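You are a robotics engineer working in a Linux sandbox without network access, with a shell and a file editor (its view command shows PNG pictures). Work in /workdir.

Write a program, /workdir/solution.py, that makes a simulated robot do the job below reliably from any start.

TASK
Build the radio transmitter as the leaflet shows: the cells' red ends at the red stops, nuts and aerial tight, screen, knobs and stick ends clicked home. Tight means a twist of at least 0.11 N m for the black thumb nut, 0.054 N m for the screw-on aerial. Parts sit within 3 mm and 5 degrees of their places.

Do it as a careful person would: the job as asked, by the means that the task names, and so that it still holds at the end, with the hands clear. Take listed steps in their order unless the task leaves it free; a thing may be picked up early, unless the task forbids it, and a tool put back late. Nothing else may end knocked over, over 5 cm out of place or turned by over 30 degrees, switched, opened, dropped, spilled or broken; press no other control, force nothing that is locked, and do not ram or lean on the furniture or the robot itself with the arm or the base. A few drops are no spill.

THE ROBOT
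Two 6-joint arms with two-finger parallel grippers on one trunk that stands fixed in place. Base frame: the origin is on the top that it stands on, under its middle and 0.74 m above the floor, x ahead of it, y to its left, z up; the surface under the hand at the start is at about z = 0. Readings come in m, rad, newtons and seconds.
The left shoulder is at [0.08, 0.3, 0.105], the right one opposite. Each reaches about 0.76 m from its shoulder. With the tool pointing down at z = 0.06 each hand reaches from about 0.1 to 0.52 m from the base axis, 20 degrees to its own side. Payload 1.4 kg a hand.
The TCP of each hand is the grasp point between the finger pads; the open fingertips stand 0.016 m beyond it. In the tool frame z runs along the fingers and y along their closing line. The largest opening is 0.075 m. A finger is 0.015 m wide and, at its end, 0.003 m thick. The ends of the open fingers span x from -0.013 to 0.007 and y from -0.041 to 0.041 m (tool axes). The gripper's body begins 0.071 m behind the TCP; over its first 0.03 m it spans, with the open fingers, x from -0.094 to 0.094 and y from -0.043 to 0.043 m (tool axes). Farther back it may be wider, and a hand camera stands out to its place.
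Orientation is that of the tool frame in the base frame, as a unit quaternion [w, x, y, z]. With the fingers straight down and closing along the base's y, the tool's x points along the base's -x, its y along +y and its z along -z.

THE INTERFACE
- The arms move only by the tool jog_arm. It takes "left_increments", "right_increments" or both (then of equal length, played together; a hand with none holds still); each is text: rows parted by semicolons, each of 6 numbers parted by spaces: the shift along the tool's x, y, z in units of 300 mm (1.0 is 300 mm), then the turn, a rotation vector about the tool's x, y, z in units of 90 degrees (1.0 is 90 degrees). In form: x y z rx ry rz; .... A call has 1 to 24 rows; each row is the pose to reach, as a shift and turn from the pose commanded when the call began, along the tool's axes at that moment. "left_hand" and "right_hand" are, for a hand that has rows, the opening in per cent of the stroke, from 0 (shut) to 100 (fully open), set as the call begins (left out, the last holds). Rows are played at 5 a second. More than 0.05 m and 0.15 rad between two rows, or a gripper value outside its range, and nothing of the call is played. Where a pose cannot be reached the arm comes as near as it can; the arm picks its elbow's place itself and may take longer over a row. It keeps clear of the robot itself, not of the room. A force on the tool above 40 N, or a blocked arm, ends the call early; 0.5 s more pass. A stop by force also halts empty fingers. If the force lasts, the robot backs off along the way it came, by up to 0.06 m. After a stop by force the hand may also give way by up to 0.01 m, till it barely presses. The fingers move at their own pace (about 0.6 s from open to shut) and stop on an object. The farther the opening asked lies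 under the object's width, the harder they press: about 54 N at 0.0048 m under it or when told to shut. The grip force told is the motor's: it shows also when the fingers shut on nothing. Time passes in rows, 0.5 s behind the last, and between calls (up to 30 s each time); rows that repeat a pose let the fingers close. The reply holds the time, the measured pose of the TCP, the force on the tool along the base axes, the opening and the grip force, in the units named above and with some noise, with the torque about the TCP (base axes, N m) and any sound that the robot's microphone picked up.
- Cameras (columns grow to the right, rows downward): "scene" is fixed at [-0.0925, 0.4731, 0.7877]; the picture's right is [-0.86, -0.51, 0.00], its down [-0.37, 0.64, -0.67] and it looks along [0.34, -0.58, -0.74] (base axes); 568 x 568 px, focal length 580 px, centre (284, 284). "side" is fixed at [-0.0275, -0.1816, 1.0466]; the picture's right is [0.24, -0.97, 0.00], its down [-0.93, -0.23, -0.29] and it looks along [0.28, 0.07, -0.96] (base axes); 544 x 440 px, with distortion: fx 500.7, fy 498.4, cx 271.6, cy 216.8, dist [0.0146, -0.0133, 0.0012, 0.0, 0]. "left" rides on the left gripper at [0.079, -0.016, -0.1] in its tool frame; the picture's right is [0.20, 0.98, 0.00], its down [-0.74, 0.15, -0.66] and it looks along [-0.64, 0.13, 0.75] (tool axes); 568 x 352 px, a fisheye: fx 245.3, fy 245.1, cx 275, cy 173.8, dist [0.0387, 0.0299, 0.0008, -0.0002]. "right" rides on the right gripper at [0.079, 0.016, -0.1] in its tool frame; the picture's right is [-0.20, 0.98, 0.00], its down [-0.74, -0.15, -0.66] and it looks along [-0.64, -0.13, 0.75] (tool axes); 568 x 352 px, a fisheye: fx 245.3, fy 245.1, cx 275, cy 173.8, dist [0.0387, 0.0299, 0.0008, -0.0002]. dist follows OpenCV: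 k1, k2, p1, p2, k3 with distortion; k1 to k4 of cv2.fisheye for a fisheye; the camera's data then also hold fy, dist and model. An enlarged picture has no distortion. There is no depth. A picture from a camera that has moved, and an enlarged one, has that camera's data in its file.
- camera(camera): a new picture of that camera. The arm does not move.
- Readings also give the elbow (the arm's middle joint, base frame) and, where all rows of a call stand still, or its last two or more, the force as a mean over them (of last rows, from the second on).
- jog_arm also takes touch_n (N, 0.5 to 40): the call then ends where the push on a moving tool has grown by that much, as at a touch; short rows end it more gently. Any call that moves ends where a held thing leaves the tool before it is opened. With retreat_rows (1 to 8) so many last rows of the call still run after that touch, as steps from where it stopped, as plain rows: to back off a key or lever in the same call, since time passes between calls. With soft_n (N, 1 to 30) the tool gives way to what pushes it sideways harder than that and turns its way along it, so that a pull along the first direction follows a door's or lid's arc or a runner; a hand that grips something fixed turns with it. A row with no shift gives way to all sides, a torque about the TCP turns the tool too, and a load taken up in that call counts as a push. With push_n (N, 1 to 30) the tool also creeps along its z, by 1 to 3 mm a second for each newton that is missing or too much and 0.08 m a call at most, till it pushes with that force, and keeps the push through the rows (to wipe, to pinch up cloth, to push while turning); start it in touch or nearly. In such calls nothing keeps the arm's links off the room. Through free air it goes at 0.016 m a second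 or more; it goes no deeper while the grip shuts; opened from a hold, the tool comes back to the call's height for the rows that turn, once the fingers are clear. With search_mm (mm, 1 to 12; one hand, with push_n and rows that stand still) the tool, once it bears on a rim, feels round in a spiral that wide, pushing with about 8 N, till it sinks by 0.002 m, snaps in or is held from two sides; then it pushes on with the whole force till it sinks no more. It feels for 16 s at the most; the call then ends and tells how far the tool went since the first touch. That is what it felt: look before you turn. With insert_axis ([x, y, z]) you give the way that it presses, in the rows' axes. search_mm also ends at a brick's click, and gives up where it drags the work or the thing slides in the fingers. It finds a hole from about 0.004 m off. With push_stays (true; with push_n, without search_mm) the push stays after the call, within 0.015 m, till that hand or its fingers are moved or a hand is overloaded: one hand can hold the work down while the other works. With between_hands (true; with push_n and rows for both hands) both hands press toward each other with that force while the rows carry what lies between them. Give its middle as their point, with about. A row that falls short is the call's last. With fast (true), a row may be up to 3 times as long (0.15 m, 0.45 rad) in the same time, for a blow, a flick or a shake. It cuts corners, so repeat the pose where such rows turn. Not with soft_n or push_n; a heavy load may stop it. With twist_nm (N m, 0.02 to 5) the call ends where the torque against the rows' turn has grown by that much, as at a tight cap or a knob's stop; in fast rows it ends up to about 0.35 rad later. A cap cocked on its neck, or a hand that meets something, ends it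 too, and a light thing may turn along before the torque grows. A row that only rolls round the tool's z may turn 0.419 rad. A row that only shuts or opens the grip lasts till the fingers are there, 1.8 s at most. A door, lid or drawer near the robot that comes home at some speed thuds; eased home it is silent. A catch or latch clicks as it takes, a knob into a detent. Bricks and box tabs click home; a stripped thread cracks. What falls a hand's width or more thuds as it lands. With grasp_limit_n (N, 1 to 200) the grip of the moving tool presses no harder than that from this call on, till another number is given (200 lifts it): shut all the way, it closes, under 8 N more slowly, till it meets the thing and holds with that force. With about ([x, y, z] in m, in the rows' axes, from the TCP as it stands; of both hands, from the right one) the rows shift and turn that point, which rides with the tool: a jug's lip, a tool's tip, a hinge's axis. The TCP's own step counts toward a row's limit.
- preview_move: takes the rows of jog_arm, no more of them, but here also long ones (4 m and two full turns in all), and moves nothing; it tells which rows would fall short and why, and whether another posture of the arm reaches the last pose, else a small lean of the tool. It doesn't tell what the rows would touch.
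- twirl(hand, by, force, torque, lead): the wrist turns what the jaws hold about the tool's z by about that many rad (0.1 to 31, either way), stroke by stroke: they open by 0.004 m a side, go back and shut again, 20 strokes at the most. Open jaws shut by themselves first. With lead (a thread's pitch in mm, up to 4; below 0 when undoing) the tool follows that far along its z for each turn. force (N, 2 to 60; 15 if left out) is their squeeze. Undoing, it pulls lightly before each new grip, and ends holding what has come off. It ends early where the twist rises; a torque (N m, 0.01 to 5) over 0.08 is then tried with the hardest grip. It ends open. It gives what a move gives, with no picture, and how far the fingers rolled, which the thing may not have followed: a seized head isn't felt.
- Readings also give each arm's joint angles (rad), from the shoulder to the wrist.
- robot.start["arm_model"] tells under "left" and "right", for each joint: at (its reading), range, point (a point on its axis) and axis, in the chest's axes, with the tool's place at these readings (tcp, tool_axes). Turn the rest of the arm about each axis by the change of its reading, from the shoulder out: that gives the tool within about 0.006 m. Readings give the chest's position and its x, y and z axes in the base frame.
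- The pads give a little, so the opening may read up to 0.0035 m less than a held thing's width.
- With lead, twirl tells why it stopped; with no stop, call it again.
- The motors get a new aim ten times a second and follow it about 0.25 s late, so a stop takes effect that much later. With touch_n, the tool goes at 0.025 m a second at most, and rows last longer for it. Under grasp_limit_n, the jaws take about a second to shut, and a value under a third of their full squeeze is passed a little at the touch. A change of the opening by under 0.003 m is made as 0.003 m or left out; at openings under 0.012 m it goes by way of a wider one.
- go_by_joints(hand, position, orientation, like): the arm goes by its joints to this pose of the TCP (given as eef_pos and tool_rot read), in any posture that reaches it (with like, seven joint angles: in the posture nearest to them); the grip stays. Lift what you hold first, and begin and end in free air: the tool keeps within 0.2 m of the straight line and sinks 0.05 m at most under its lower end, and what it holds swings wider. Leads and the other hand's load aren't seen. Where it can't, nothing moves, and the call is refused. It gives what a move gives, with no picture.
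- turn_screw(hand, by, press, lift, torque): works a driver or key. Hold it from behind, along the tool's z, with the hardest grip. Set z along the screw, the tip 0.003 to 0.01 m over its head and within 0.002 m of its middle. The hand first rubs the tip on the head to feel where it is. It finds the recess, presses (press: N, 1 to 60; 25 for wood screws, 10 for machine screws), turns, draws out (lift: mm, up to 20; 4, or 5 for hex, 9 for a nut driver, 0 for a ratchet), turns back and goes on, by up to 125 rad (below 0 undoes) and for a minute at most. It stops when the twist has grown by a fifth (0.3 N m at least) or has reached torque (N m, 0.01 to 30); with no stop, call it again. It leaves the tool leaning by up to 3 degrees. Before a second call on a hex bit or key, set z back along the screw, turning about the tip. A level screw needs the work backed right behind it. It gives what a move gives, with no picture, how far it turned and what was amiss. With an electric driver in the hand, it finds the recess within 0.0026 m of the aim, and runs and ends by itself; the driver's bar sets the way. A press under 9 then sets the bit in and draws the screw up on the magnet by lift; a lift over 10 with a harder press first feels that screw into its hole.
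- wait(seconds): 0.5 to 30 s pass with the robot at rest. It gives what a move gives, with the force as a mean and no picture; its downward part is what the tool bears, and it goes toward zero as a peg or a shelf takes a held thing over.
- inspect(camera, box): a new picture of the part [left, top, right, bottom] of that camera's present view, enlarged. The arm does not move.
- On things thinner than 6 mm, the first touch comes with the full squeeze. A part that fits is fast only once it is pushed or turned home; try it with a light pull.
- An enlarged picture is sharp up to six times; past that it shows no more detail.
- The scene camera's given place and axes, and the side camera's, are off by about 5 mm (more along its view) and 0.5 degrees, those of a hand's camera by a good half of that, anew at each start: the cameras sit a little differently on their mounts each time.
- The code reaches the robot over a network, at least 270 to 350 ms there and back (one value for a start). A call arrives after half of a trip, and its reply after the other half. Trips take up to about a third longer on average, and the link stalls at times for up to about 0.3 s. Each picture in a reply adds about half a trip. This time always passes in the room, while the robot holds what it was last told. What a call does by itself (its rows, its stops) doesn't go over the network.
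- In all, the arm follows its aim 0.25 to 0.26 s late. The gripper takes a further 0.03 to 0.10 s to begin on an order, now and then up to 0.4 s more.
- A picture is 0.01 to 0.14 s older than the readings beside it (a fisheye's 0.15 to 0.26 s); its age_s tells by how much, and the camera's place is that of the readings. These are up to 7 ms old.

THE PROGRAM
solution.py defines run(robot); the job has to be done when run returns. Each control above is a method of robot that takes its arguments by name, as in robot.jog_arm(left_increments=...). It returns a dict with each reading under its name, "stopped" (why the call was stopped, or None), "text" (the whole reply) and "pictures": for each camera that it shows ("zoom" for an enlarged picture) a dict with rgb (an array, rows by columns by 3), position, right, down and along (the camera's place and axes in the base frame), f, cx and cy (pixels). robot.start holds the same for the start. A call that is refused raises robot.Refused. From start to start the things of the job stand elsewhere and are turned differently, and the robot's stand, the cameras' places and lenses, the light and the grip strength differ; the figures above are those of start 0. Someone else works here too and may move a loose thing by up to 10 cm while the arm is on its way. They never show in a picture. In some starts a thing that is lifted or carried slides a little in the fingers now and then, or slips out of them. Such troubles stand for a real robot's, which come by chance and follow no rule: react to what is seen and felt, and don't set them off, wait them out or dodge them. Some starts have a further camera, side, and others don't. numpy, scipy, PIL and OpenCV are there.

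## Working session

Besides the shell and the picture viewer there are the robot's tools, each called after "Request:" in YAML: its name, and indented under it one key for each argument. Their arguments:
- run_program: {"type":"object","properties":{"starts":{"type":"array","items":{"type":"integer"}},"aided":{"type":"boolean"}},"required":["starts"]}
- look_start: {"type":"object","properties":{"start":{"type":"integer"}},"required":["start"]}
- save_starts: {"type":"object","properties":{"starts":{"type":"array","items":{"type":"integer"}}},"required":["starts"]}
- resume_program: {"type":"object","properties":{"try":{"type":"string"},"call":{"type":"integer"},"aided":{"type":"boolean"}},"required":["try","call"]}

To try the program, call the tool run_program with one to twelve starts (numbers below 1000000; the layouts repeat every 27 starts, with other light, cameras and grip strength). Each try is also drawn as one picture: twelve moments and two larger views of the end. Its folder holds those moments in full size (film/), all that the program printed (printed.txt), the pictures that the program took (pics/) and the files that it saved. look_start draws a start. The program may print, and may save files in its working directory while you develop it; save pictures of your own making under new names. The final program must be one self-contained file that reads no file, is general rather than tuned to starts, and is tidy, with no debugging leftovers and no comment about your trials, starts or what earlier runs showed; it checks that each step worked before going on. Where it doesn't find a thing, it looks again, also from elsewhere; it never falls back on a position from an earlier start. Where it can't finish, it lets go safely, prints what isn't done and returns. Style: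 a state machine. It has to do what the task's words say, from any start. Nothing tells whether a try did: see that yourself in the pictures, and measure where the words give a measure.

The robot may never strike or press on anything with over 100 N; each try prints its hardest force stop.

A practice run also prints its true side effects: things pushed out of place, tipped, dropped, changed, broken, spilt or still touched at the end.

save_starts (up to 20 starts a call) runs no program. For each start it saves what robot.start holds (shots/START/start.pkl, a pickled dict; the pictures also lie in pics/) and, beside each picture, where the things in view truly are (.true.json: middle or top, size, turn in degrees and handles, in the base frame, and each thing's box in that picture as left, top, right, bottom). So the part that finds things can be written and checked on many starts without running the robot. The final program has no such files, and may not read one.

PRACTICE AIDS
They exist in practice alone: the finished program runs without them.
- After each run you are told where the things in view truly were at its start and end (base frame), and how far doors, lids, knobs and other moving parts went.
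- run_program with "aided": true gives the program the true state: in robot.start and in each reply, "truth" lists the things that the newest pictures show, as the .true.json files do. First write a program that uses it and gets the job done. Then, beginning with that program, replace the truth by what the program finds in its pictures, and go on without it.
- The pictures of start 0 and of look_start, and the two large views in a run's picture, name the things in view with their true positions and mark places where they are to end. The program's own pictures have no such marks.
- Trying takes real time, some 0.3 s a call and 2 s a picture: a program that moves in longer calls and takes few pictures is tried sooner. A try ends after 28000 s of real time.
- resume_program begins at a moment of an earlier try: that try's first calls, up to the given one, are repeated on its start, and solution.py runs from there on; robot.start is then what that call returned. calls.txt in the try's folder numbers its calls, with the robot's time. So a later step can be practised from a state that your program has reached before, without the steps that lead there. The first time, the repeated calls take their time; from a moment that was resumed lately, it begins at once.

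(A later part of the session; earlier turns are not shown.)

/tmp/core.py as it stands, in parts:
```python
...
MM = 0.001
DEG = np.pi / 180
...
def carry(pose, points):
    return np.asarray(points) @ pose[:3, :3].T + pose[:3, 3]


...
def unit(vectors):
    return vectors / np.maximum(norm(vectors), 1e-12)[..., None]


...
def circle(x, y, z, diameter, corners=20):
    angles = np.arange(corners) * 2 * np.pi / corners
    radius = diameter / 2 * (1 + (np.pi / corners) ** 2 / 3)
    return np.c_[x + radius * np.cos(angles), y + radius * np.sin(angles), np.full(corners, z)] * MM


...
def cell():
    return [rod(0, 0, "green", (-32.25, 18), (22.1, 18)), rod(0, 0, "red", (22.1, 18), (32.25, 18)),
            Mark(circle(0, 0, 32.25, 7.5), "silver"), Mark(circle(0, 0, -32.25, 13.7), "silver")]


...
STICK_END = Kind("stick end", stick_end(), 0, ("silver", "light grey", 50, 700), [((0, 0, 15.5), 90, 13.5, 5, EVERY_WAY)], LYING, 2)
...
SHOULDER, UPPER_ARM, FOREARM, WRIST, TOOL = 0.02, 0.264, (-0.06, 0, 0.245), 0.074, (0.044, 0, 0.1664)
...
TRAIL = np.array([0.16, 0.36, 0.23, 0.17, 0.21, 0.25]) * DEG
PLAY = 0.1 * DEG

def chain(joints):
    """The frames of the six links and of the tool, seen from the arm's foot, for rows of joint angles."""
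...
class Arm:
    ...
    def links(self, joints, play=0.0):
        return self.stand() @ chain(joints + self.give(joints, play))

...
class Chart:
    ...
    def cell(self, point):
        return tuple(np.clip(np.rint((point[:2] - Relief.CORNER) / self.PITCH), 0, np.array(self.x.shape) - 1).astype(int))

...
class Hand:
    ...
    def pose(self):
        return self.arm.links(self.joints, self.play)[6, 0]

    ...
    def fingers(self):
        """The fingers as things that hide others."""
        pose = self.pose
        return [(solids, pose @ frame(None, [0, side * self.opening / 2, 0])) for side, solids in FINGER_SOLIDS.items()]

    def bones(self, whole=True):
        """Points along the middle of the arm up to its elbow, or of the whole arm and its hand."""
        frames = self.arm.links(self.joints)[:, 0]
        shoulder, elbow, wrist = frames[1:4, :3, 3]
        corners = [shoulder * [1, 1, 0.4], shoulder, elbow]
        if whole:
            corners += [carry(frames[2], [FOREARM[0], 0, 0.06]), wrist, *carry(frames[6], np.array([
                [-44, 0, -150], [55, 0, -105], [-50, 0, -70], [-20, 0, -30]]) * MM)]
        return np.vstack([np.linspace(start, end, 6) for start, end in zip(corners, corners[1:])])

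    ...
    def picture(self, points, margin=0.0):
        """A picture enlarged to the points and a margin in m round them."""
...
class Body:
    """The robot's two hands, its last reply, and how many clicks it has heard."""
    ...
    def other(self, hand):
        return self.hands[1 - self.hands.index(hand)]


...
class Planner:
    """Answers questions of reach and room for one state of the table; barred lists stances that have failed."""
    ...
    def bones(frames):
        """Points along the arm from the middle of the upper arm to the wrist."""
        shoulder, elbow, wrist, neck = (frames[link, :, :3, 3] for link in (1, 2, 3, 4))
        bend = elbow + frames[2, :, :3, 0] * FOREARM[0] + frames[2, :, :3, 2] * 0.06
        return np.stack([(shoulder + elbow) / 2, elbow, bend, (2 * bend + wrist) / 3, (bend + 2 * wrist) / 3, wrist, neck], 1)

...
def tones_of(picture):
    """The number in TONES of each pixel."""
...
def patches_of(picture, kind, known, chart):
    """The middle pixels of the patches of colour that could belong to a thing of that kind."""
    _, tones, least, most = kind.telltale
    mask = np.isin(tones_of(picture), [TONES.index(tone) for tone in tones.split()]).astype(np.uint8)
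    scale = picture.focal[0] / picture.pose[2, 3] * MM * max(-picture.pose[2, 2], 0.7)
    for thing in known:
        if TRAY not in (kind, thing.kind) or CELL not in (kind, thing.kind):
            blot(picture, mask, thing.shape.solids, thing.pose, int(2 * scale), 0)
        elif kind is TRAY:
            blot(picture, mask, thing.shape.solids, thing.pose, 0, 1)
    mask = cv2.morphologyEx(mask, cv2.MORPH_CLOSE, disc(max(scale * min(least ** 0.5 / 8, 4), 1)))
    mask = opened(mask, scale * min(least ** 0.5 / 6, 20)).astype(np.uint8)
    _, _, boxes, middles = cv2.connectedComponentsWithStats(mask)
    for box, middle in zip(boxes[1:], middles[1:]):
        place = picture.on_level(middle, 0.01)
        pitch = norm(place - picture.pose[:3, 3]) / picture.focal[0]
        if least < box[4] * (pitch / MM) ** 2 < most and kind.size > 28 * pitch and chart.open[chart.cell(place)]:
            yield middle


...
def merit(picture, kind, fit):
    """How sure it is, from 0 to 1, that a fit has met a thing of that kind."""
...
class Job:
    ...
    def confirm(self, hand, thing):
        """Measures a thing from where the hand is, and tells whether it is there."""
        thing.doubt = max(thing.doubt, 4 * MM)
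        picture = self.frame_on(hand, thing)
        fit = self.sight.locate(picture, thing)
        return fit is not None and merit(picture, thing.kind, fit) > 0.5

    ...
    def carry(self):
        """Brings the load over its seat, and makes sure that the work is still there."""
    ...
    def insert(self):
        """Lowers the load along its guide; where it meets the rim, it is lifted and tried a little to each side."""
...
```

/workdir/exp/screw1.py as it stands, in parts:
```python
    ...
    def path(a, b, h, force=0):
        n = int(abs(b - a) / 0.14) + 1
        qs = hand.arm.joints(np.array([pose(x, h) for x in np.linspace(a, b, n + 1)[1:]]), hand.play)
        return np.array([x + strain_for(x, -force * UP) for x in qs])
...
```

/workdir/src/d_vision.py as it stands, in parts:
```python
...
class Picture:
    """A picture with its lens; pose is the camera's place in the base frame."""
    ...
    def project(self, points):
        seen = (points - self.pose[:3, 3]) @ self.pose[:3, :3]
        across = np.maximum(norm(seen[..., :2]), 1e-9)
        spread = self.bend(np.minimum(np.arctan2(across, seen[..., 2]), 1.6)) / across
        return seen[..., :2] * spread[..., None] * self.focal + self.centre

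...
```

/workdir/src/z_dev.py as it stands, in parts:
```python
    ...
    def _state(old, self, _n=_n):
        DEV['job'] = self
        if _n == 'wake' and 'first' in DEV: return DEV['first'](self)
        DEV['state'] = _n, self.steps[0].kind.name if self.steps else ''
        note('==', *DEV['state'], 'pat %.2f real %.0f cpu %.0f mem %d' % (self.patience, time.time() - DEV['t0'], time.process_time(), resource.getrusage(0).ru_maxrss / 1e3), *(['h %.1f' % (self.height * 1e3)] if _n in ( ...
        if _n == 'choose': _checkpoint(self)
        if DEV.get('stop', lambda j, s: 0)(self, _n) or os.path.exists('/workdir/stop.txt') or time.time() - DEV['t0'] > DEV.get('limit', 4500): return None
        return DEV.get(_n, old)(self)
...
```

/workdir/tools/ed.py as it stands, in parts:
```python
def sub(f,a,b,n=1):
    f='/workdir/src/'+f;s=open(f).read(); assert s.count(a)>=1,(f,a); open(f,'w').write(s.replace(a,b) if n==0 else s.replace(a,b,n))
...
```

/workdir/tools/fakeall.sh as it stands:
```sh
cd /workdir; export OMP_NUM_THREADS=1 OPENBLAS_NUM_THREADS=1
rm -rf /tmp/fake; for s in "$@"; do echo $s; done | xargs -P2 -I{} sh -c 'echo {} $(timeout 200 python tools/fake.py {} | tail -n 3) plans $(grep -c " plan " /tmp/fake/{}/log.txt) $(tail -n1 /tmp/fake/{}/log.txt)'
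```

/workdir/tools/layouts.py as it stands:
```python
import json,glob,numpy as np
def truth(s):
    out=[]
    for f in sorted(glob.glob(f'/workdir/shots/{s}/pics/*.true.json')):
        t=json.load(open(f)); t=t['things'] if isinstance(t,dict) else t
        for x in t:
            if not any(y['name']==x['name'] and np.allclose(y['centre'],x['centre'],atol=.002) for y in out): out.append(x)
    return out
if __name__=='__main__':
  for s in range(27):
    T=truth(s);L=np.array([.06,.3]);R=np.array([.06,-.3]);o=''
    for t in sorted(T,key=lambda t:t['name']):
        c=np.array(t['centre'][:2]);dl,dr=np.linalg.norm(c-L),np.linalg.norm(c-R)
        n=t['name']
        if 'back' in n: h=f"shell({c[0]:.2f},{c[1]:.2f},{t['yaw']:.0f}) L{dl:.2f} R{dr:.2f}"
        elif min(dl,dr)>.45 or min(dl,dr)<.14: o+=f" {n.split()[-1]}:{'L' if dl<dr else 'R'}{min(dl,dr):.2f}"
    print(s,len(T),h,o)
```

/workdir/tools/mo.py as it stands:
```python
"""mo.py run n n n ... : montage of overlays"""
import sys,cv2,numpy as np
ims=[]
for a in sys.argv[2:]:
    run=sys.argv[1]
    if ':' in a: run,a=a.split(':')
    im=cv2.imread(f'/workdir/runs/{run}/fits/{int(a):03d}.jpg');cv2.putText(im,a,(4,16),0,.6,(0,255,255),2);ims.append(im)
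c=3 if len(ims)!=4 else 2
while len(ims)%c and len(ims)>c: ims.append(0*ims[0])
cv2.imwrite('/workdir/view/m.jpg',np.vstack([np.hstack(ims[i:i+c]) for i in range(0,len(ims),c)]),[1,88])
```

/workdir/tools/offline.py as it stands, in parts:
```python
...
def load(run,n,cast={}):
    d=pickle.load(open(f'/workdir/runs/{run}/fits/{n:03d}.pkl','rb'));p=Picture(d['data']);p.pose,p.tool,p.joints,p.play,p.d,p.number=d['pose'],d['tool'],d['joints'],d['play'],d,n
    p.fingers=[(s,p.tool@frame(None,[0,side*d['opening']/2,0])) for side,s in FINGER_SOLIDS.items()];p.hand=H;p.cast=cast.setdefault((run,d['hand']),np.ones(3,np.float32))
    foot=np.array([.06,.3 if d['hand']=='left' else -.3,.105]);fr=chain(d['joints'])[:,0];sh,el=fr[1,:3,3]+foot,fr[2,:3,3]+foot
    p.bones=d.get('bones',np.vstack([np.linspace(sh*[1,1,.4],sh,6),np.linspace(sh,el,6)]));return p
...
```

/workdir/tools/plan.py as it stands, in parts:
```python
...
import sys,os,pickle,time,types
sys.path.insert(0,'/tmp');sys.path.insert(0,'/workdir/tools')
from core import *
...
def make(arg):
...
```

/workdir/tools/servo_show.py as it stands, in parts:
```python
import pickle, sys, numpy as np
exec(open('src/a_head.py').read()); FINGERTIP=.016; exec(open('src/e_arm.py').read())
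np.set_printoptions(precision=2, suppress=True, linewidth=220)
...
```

```bash
cd /workdir; awk '$1>=909 && $1<=1130' runs/021_start118/log.txt | grep -v 'glide\|travel\|take_aim\|stroke\|sweep' | cut -c1-190 | head -40; python tools/mo.py 021_start118 165 166 167 168
```

```text
 909 1829.0 find stick end 29 3.2s 0.78 [0.119, 0.062] z1.0 0.62 [0.039, -0.105] z1.0 0.60 [0.277, -0.045] z-0.0 0.54 [0.313, -0.221] z-0.0
 937 1893.5    jog_arm right {} F [0.2, -0.1, -0.9] T 0.03 op 0.028 0.1 STOP the right forearm leant on something, up to 17 N | stopped in row 3 (right hand): the arm was blocked (forearm on
 937 1893.5    NOGO right [ 0.24 -0.44  0.11]
1008 2048.2 find stick end 45 5.2s 0.78 [0.117, 0.062] z1.0 0.63 [0.035, 0.391] z1.0 0.59 [0.326, -0.171] z-0.1 0.57 [0.016, 0.063] z-0.0
1008 2048.2 == choose stick end pat 0.92 real 3491 cpu 141
1008 2048.2 plan stick end [0.12 0.06 0.01] 2 0.0s [('right', 0, '', 14, 28, 0.04, array([0.12, 0.06, 0.  ])), ('right', 0, '', 14, 28, 0.14, array([0.3 , 0.  , 0.04]))]
1008 2048.2 == approach stick end pat 0.90 real 3491 cpu 141
1014 2065.8  pic 244 locate stick end True 0.567 227 moved [ 1.26 -2.59  0.02 -0.1   0.08 -2.44] z 0.1 tilt 0.08
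1014 2065.8 merit 0.644
1014 2065.8 == grasp stick end pat 0.90 real 3504 cpu 142
1018 2074.1    jog_arm right {'right_hand': 0.0} F [-0.1, 1.5, -0.3] T -0.01 op 0.013 56.7  
1020 2076.0  pic 245 load stick end True 0.496 off [ 1.5   0.35 -2.61  0.   -0.25 -0.04] 
1020 2076.0 == carry stick end pat 0.90 real 3515 cpu 142
1023 2084.8  pic 246 load stick end True 0.627 off [ 0.6   0.13 -0.66 -0.37  2.04  0.03] 
1023 2084.8  pic 246 locate face shell True 0.62 151 moved [-0.32 -0.28 -0.19 -0.08  0.03  0.25] z 17.7 tilt 0.90
1023 2084.8    guide blue gimbal 0.783 109 [ 0.72 -0.03  0.04 -0.03  0.08 -0.  ]
1023 2084.8 == align stick end pat 0.90 real 3531 cpu 143
1026 2088.7  pic 247 load stick end True 0.603 off [ 0.59 -0.01 -0.66 -0.03  2.06  0.01] 
1026 2088.7  pic 247 locate face shell True 0.606 147 moved [ 0.23 -1.27 -0.18  0.12  0.15  0.14] z 17.6 tilt 0.75
1026 2088.7    guide blue gimbal 0.82 62 [ 0.1   0.55  0.   -0.03  0.01 -0.01]
1028 2092.3 == insert stick end pat 0.90 real 3544 cpu 143
1030 2095.9    press 2.5 [-0.23 -0.63 10.67  0.19 -0.28  0.07]
1031 2095.9  pic 248 load stick end True 0.622 off [ 0.18  0.22 -0.2  -0.48  1.88 -0.04] 
1031 2095.9  pic 248 locate face shell True 0.617 143 moved [-0.4   0.14 -0.03 -0.03  0.06  0.11] z 17.5 tilt 0.69
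1031 2095.9    guide blue gimbal 0.793 60 [-0.01  0.1   0.01 -0.01  0.   -0.01]
1039 2108.9    press 2.5 [-1.07  0.8   2.14  0.23 -0.25  0.21]
1039 2108.9 == push stick end pat 0.90 real 3586 cpu 144 h 2.1
1040 2110.8    press 10 [-0.82  0.26  0.96 -0.02 -0.26  0.13]
1041 2112.7    jog_arm right {} F [-1.4, -1.4, 17.2] T -0.03 op 0.013 56.8  heard: snap
1041 2112.7    press 18 [-1.1  -0.65 -1.29 -0.43 -0.06  0.15]
1041 2112.7 == check stick end pat 0.90 real 3596 cpu 144 h -1.3
1045 2117.8  pic 249 locate face shell True 0.634 360 moved [-0.29  0.18  0.34 -0.1  -0.01 -0.1 ] z 17.9 tilt 0.71
1045 2117.8    seated? stick end 0.725 [ 0.12  0.33  0.73  1.81  0.74 -0.4 ]
1045 2117.8 == choose aerial pat 1.00 real 3608 cpu 144
1045 2117.8 plan aerial [ 0.52 -0.24  0.01] 2 0.7s [('right', -110, '', 11, 25, 0.34, array([ 0.51, -0.26,  0.01])), ('right', -110, '', 11, 25, 0.26, array([ 0.13, -0.1 ,  0.01]))]
1045 2117.8 == approach aerial pat 0.97 real 3608 cpu 145
1050 2127.5  pic 250 locate aerial True 0.716 306 moved [-0.44  0.11 -1.37 -1.85  0.33 -1.01] z 7.8 tilt 94.21
1050 2127.5 merit 0.786
1050 2127.5 == grasp aerial pat 0.97 real 3617 cpu 145
1053 2134.7    jog_arm right {'right_hand': 0.0} F [-0.7, 0.9, -0.2] T 0.0 op 0.009 57.0  
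```

View /workdir/view/m.jpg

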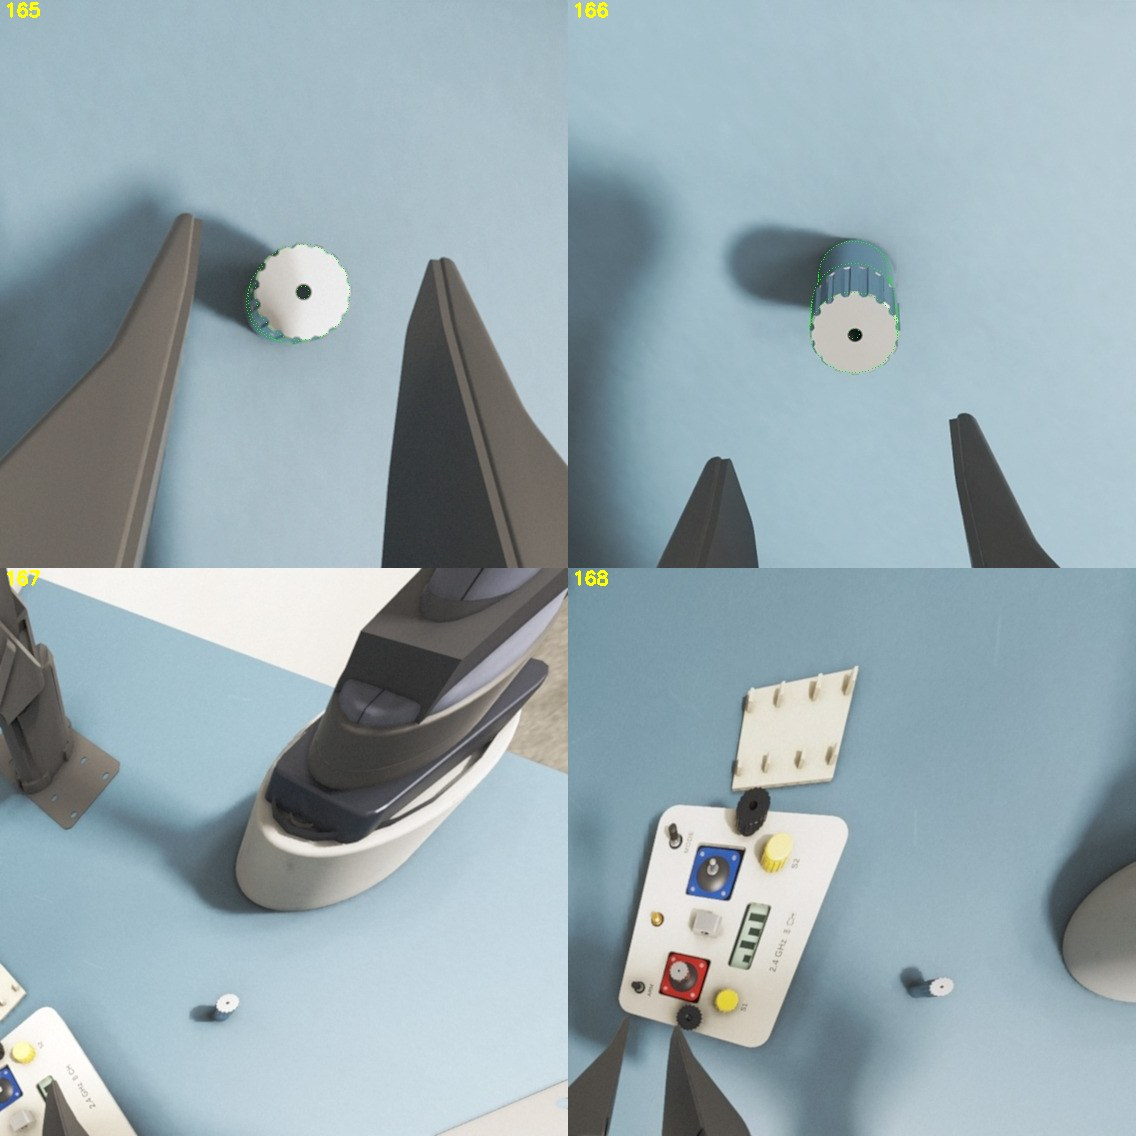

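```bash
cd /workdir; sed -n 135,192p src/j_find.py
```

```text
        telltale = pixels[colours == kind.telltale[0]]
        if len(telltale):
            move = pixel - telltale.mean(0)
            worth, shifts = likeness(picture, pixels + move, colours, reach)
            move = move + shifts[list(np.unravel_index(worth.argmax(), worth.shape))][::-1]
            middle = carry(pose, kind.shape.middle)
            guesses.append((worth.max(), shifted(pose, picture.on_level(picture.project(middle) + move, middle[2]) - middle)))
    guesses.sort(key=lambda guess: -guess[0])
    poses = [pose for worth, pose in guesses[:8 if kind.size > 0.2 else 18] if worth > max(0.55, guesses[0][0] - 0.12)]
    if not poses:
        return 0.0, None
    screens = picture.fingers + [(thing.shape.solids, thing.pose) for thing in known if norm(thing.middle - place) < 0.12]
    fits = matches(picture, kind.shape, poses, resting_spread(kind, poses[0], 4 * MM, 6 * DEG) + sway, screens, 4)
    return max(((merit(picture, kind, fit), fit.pose) for fit in fits), key=lambda pair: pair[0])


def merit(picture, kind, fit):
    """How sure it is, from 0 to 1, that a fit has met a thing of that kind."""
    pixels, colours = skin_in(picture, kind, fit.pose)
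    u, v = np.clip(np.rint(pixels), 0, picture.size - 1).astype(int).T
    shown = picture.holds(pixels) & (tones_of(picture)[v, u] > 0)
    if shown.sum() < 10:
        return 0.0
    colouring = likeness(picture, pixels[shown], colours[shown])[0].max()
    for colour in ("red", "blue", "green", "yellow"):
        own = shown & (colours == colour)
        if own.sum() >= 8:
            colouring *= min(0.1 + WORTH[colour][tones_of(picture)[v[own], u[own]]].mean() / 0.45, 1)
    return float(fit.score ** 0.6 * colouring ** 0.4 * min(shown.mean() / 0.7, 1) ** 0.5)


def find(pictures, kind, known, chart, sway_of, least, toppled=False):
    """The things of a kind that the pictures show besides the known ones, each with its merit, the surest first."""
    guesses = []
    for picture in pictures:
        for pixel in patches_of(picture, kind, known, chart):
            place = picture.on_level(pixel, 0.01)
            if not any(worth > 0.8 and norm(carry(pose, kind.shape.middle) - place) < 0.45 * kind.size for worth, pose in guesses):
                guesses.append(recognise(picture, kind, pixel, known, sway_of(picture.hand, picture.joints, place), toppled))
    found = []
    for worth, pose in sorted(guesses, key=lambda guess: -guess[0]):
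        if worth > least:
            thing = Thing(kind, pose, 4 * MM)
            if not any(overlap(thing, other) for other in known + [other for _, other in found]):
                found.append((worth, thing))
    return found


def overlap(thing, other):
    """Whether two things are so near that they can't both be there."""
    if TRAY in (thing.kind, other.kind) and thing.kind is not other.kind:
        return False
    if thing.kind is other.kind and norm(thing.middle - other.middle) < 0.012:
        return True
    footprint = cv2.convexHull(carry(other.pose, other.shape.corners)[:, :2].astype(np.float32))
    if other.kind is not BACK and cv2.pointPolygonTest(footprint, thing.middle[:2].tolist(), True) > -3 * MM:
        return True
    return depth_in(other.shape.solids, carry(inverse(other.pose) @ thing.pose, thing.kind.skin[0])) > 3 * MM
```

```bash
cd /workdir; awk '$1>=933 && $1<=940' runs/021_start118/log.txt | cut -c1-420; cat > /tmp/t1.py <<'EOF'
import sys;sys.path.insert(0,'/workdir/tools')
from plan import *
j=make('/workdir/runs/021_start118/ck/0836.pkl');j.things[:]=[t for t in j.things if not(t.kind is STICK_END and t not in j.seated.values())]
for n in (167,168,169):
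    d=pickle.load(open(f'/workdir/runs/021_start118/fits/{n}.pkl','rb'));p=Picture(d['data']);h=j.body.hands[d['hand']=='right'];h.joints=d['joints'];h.opening=d['opening']
    o=j.body.other(h);o.joints=np.array([-.4,-.1,1.6,1.4,0,0])
    p.pose=d['pose'];p.hand=h;p.joints=h.joints;p.tool=d['tool'];p.fingers=h.fingers();p.cast=np.ones(3,np.float32);p.bones=np.vstack([h.bones(False),o.bones()])
    px=p.project(np.array([.119,.062,.0208]));u,v=np.clip(px.astype(int),0,567);L=tones_of(p)
    print(n,px,p.focal,p.pose[:3,3],np.bincount(L[v-7:v+8,u-7:u+8].ravel(),minlength=10),list(patches_of(p,STICK_END,j.things,j.chart)),j.chart.open[j.chart.cell(np.array([.119,.062]))],p.rgb[v-3,u-3])
print(j.chart.wall)
EOF
python /tmp/t1.py
```

```text
 934 1885.1    travel right 1 q [-0.75 -0.3   2.22  1.33  0.5  -0.95] left [-0.3  -0.31  1.35 -0.06 -0.12 -0.  ]
 937 1893.5    jog_arm right {} F [0.2, -0.1, -0.9] T 0.03 op 0.028 0.1 STOP the right forearm leant on something, up to 17 N | stopped in row 3 (right hand): the arm was blocked (forearm on something outside); the commanded pose is now the measured one
 937 1893.5    travel right 2 q [-1.06 -0.41  2.38  0.92 -0.61  1.4 ] left [-30.89 -24.92 -17.32  30.88   0.98 -36.15]
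 937 1893.5    NOGO right [ 0.24 -0.44  0.11]
 937 1893.5    take_aim right sag [ 0.07  0.11 -0.    0.09 -0.01  0.14]
 940 1903.1    travel right 2 q [-0.42  0.01  2.16  1.35  0.47 -1.07] left [ 0.15  0.67 -0.82  0.03  0.11  0.27]
167 [227.76 436.31] [255.7 255.7] [0.21 0.11 0.26] [  0   0   0   0   0   0   0   0  40 185] [] True [237 236 235]
168 [373.43 419.71] [228.3 228.3] [0.28 0.12 0.25] [  0   0   0   0   0   0   0   0  28 197] [] True [208 205 203]
169 [186.87 370.4 ] [237.1 237.1] [0.2  0.12 0.27] [  0   5   0   0   0   0   0   6  80 134] [] True [217 215 212]
-0.526
```

```bash
cd /workdir; cat > /tmp/t2.py <<'EOF'
import sys,pickle;sys.path.insert(0,'/tmp')
from core import *
np.set_printoptions(precision=3,suppress=True)
for n in (167,168,169,25,30,45):
    d=pickle.load(open(f'/workdir/runs/021_start118/fits/{n:03d}.pkl','rb'))['data'];print(n,d['f'],d['cx'],d['cy'],d['rgb'].shape)
s=pickle.load(open('/workdir/shots/10/start.pkl','rb'));ims=[]
q=np.array([-1.06,-0.41,2.38,0.92,-0.61,1.4]);fr=chain(q);B=Planner.bones(fr)[0]+[.06,-.3,.105];print(B)
for c in ('scene','side','right'):
    if c in s['pictures']:
        p=Picture(s['pictures'][c]);im=p.rgb.copy()
        for u,v in p.project(B).astype(int): cv2.circle(im,(int(u),int(v)),3,(255,0,0),-1)
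        ims.append(cv2.resize(im,(int(im.shape[1]*500/im.shape[0]),500)))
cv2.imwrite('/workdir/view/m.jpg',np.hstack(ims)[...,::-1])
EOF
python /tmp/t2.py
```

```text
167 255.7 19.5 548.1 (568, 568, 3)
168 228.3 78.2 489.4 (568, 568, 3)
169 237.1 59.2 508.4 (568, 568, 3)
25 419.7 645.7 502.8 (568, 568, 3)
30 132.4 283.8 283.8 (568, 568, 3)
45 426.3 -89.9 518.7 (568, 568, 3)
[[ 0.044 -0.272  0.226]
 [ 0.018 -0.226  0.347]
 [ 0.057 -0.294  0.379]
 [ 0.085 -0.344  0.355]
 [ 0.112 -0.393  0.331]
 [ 0.14  -0.443  0.307]
 [ 0.149 -0.459  0.236]]
```

View /workdir/view/m.jpg

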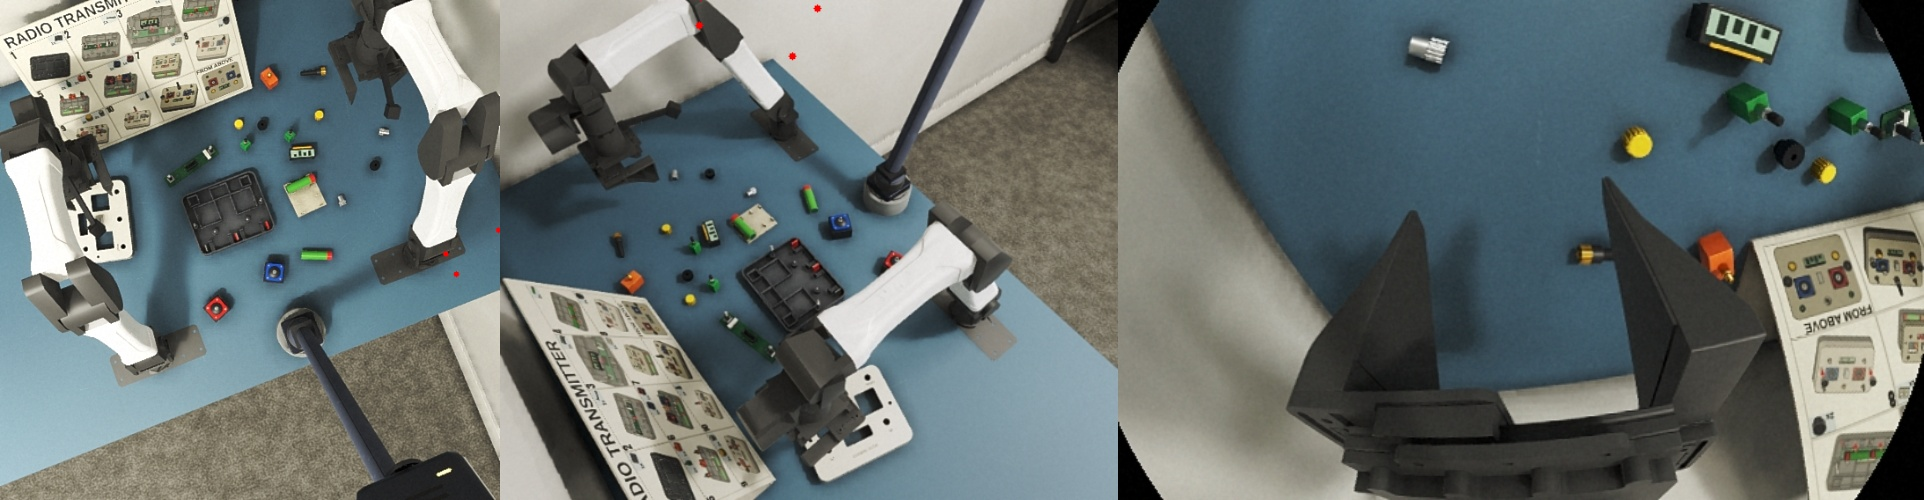

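```bash
cd /workdir; cat > /tmp/t2.py <<'EOF'
import sys,pickle,types;sys.path.insert(0,'/tmp')
from core import *
ims=[]
for n in (10,3):
  s=pickle.load(open(f'/workdir/shots/{n}/start.pkl','rb'));b=Body(types.SimpleNamespace(start=s))
  for c in ('scene','side'):
    if c in s['pictures']:
      for h in b.hands:
        fr=h.arm.links(h.joints);B=Planner.bones(fr)[0];X=[fr[4,0,:3,3]-fr[3,0,:3,0]*d for d in (.045,.09)]
        p=Picture(s['pictures'][c]);im=p.rgb.copy()
        for u,v in p.project(B).astype(int): cv2.circle(im,(int(u),int(v)),2,(255,0,0),-1)
        for u,v in p.project(np.array(X)).astype(int): cv2.circle(im,(int(u),int(v)),2,(0,255,0),-1)
        u,v=p.project(B[-1]).astype(int);im=np.pad(im,((100,100),(100,100),(0,0)));w=im[max(v,0):v+200,max(u,0):u+200]
        if w.shape[:2]==(200,200): ims.append(cv2.resize((255*(w/255.)**.6).astype(np.uint8),(330,330)))
cv2.imwrite('/workdir/view/m.jpg',np.hstack(ims[:5])[...,::-1])
EOF
python /tmp/t2.py
```

```text
(no output)
```

View /workdir/view/m.jpg

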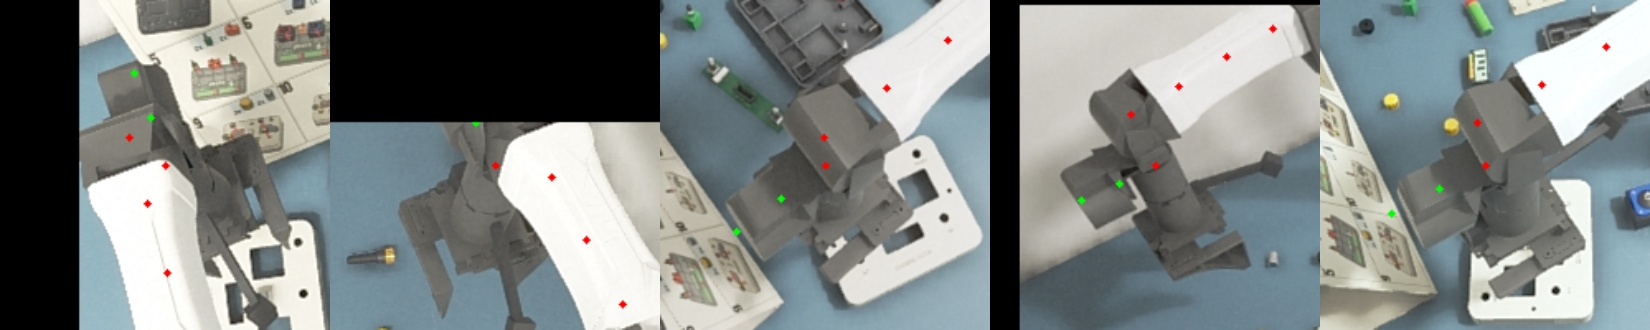

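```bash
cd /workdir; cat > /tmp/e4.py <<'EOF'
from ed import *
sub('h_plan.py','''        """Points along the arm from the middle of the upper arm to the wrist."""''','''        """Points along the arm from the middle of the upper arm to the motor that stands out from the wrist."""''')
sub('h_plan.py','''        return np.stack([(shoulder + elbow) / 2, elbow, bend, (2 * bend + wrist) / 3, (bend + 2 * wrist) / 3, wrist, neck], 1)''',
'''        motor = neck - frames[3, :, :3, 0] * WRIST_MOTOR
        return np.stack([(shoulder + elbow) / 2, elbow, bend, (2 * bend + wrist) / 3, (bend + 2 * wrist) / 3, wrist, neck, motor], 1)''')
sub('e_arm.py','PLAY = 0.1 * DEG','PLAY, WRIST_MOTOR = 0.1 * DEG, 0.058')
sub('g_hand.py','''            corners += [carry(frames[2], [FOREARM[0], 0, 0.06]), wrist, *carry(frames[6], np.array([
                [-44, 0, -150], [55, 0, -105], [-50, 0, -70], [-20, 0, -30]]) * MM)]''','''            corners += [carry(frames[2], [FOREARM[0], 0, 0.06]), wrist, carry(frames[3], [-WRIST_MOTOR, 0, WRIST]),
                        *carry(frames[6], np.array([[-44, 0, -150], [55, 0, -105], [-50, 0, -70], [-20, 0, -30]]) * MM)]''')
sub('j_find.py','''        if least < box[4] * (pitch / MM) ** 2 < most and kind.size > 28 * pitch and chart.open[chart.cell(place)]:''',
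'''        slant = max(unit(place - picture.pose[:3, 3]) @ picture.pose[:3, 2], 0.1) ** 1.5
        area = box[4] * (pitch / MM) ** 2
        if least < area < most / slant ** 2 and kind.size > 30 * pitch * slant and chart.open[chart.cell(place)]:''')
sub('m_job.py','merit(picture, thing.kind, fit) > 0.5','max(merit(picture, thing.kind, fit), fit.score - 0.02) > 0.5')
EOF
PYTHONPATH=tools python /tmp/e4.py; cat src/[a-y]_*.py > /tmp/core.py; export OMP_NUM_THREADS=1 OPENBLAS_NUM_THREADS=1; time (python tools/plan.py runs/021_start115/ck/0305.pkl $(ls runs/021_start118/ck/*.pkl | head -1) $(seq 0 2 26) > /tmp/p1 &  python tools/plan.py $(seq 1 2 26) > /tmp/p2; wait); cat /tmp/p1 /tmp/p2 | cut -c1-250 | grep -v 'slow [0-9.]*$'
```

```text
4 | hops 7 slow 2.8 | cell@[ 0.18 -0.1 ] r90(0.0,0.1) l90(0.7,3.3)
23 | hops 4 slow 2.6 | cell@[ 0.14 -0.31] r-70(2.9,0.8)
real	2m5.073s
user	3m34.167s
sys	0m0.324s
```

```bash
cd /workdir; sed -i "s/DEV.get('limit', 4500)/DEV.get('limit', 6000)/" src/z_dev.py; bash tools/build.sh src/z_dev.py; bash tools/fakeall.sh 5 16 1 6 2>&1 | cut -c1-200; grep -h '== withdraw' /tmp/fake/*/log.txt; grep -c BARRED /tmp/fake/*/log.txt
```

```text
2639 solution.py
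16 plans 26 959 1442.0 end real 28 cpu 29
5 plans 27 998 1514.2 end real 29 cpu 30
1 plans 27 843 1228.4 end real 31 cpu 32
6 plans 23 813 1191.8 end real 30 cpu 32
 842 1224.4 == withdraw  pat 1.00 real 30 cpu 32 mem 278
 958 1438.2 == withdraw  pat 1.00 real 28 cpu 29 mem 300
 997 1510.4 == withdraw  pat 1.00 real 29 cpu 30 mem 299
 812 1188.2 == withdraw  pat 1.00 real 30 cpu 31 mem 290
/tmp/fake/1/log.txt:1
/tmp/fake/16/log.txt:15
/tmp/fake/5/log.txt:2
/tmp/fake/6/log.txt:3
```

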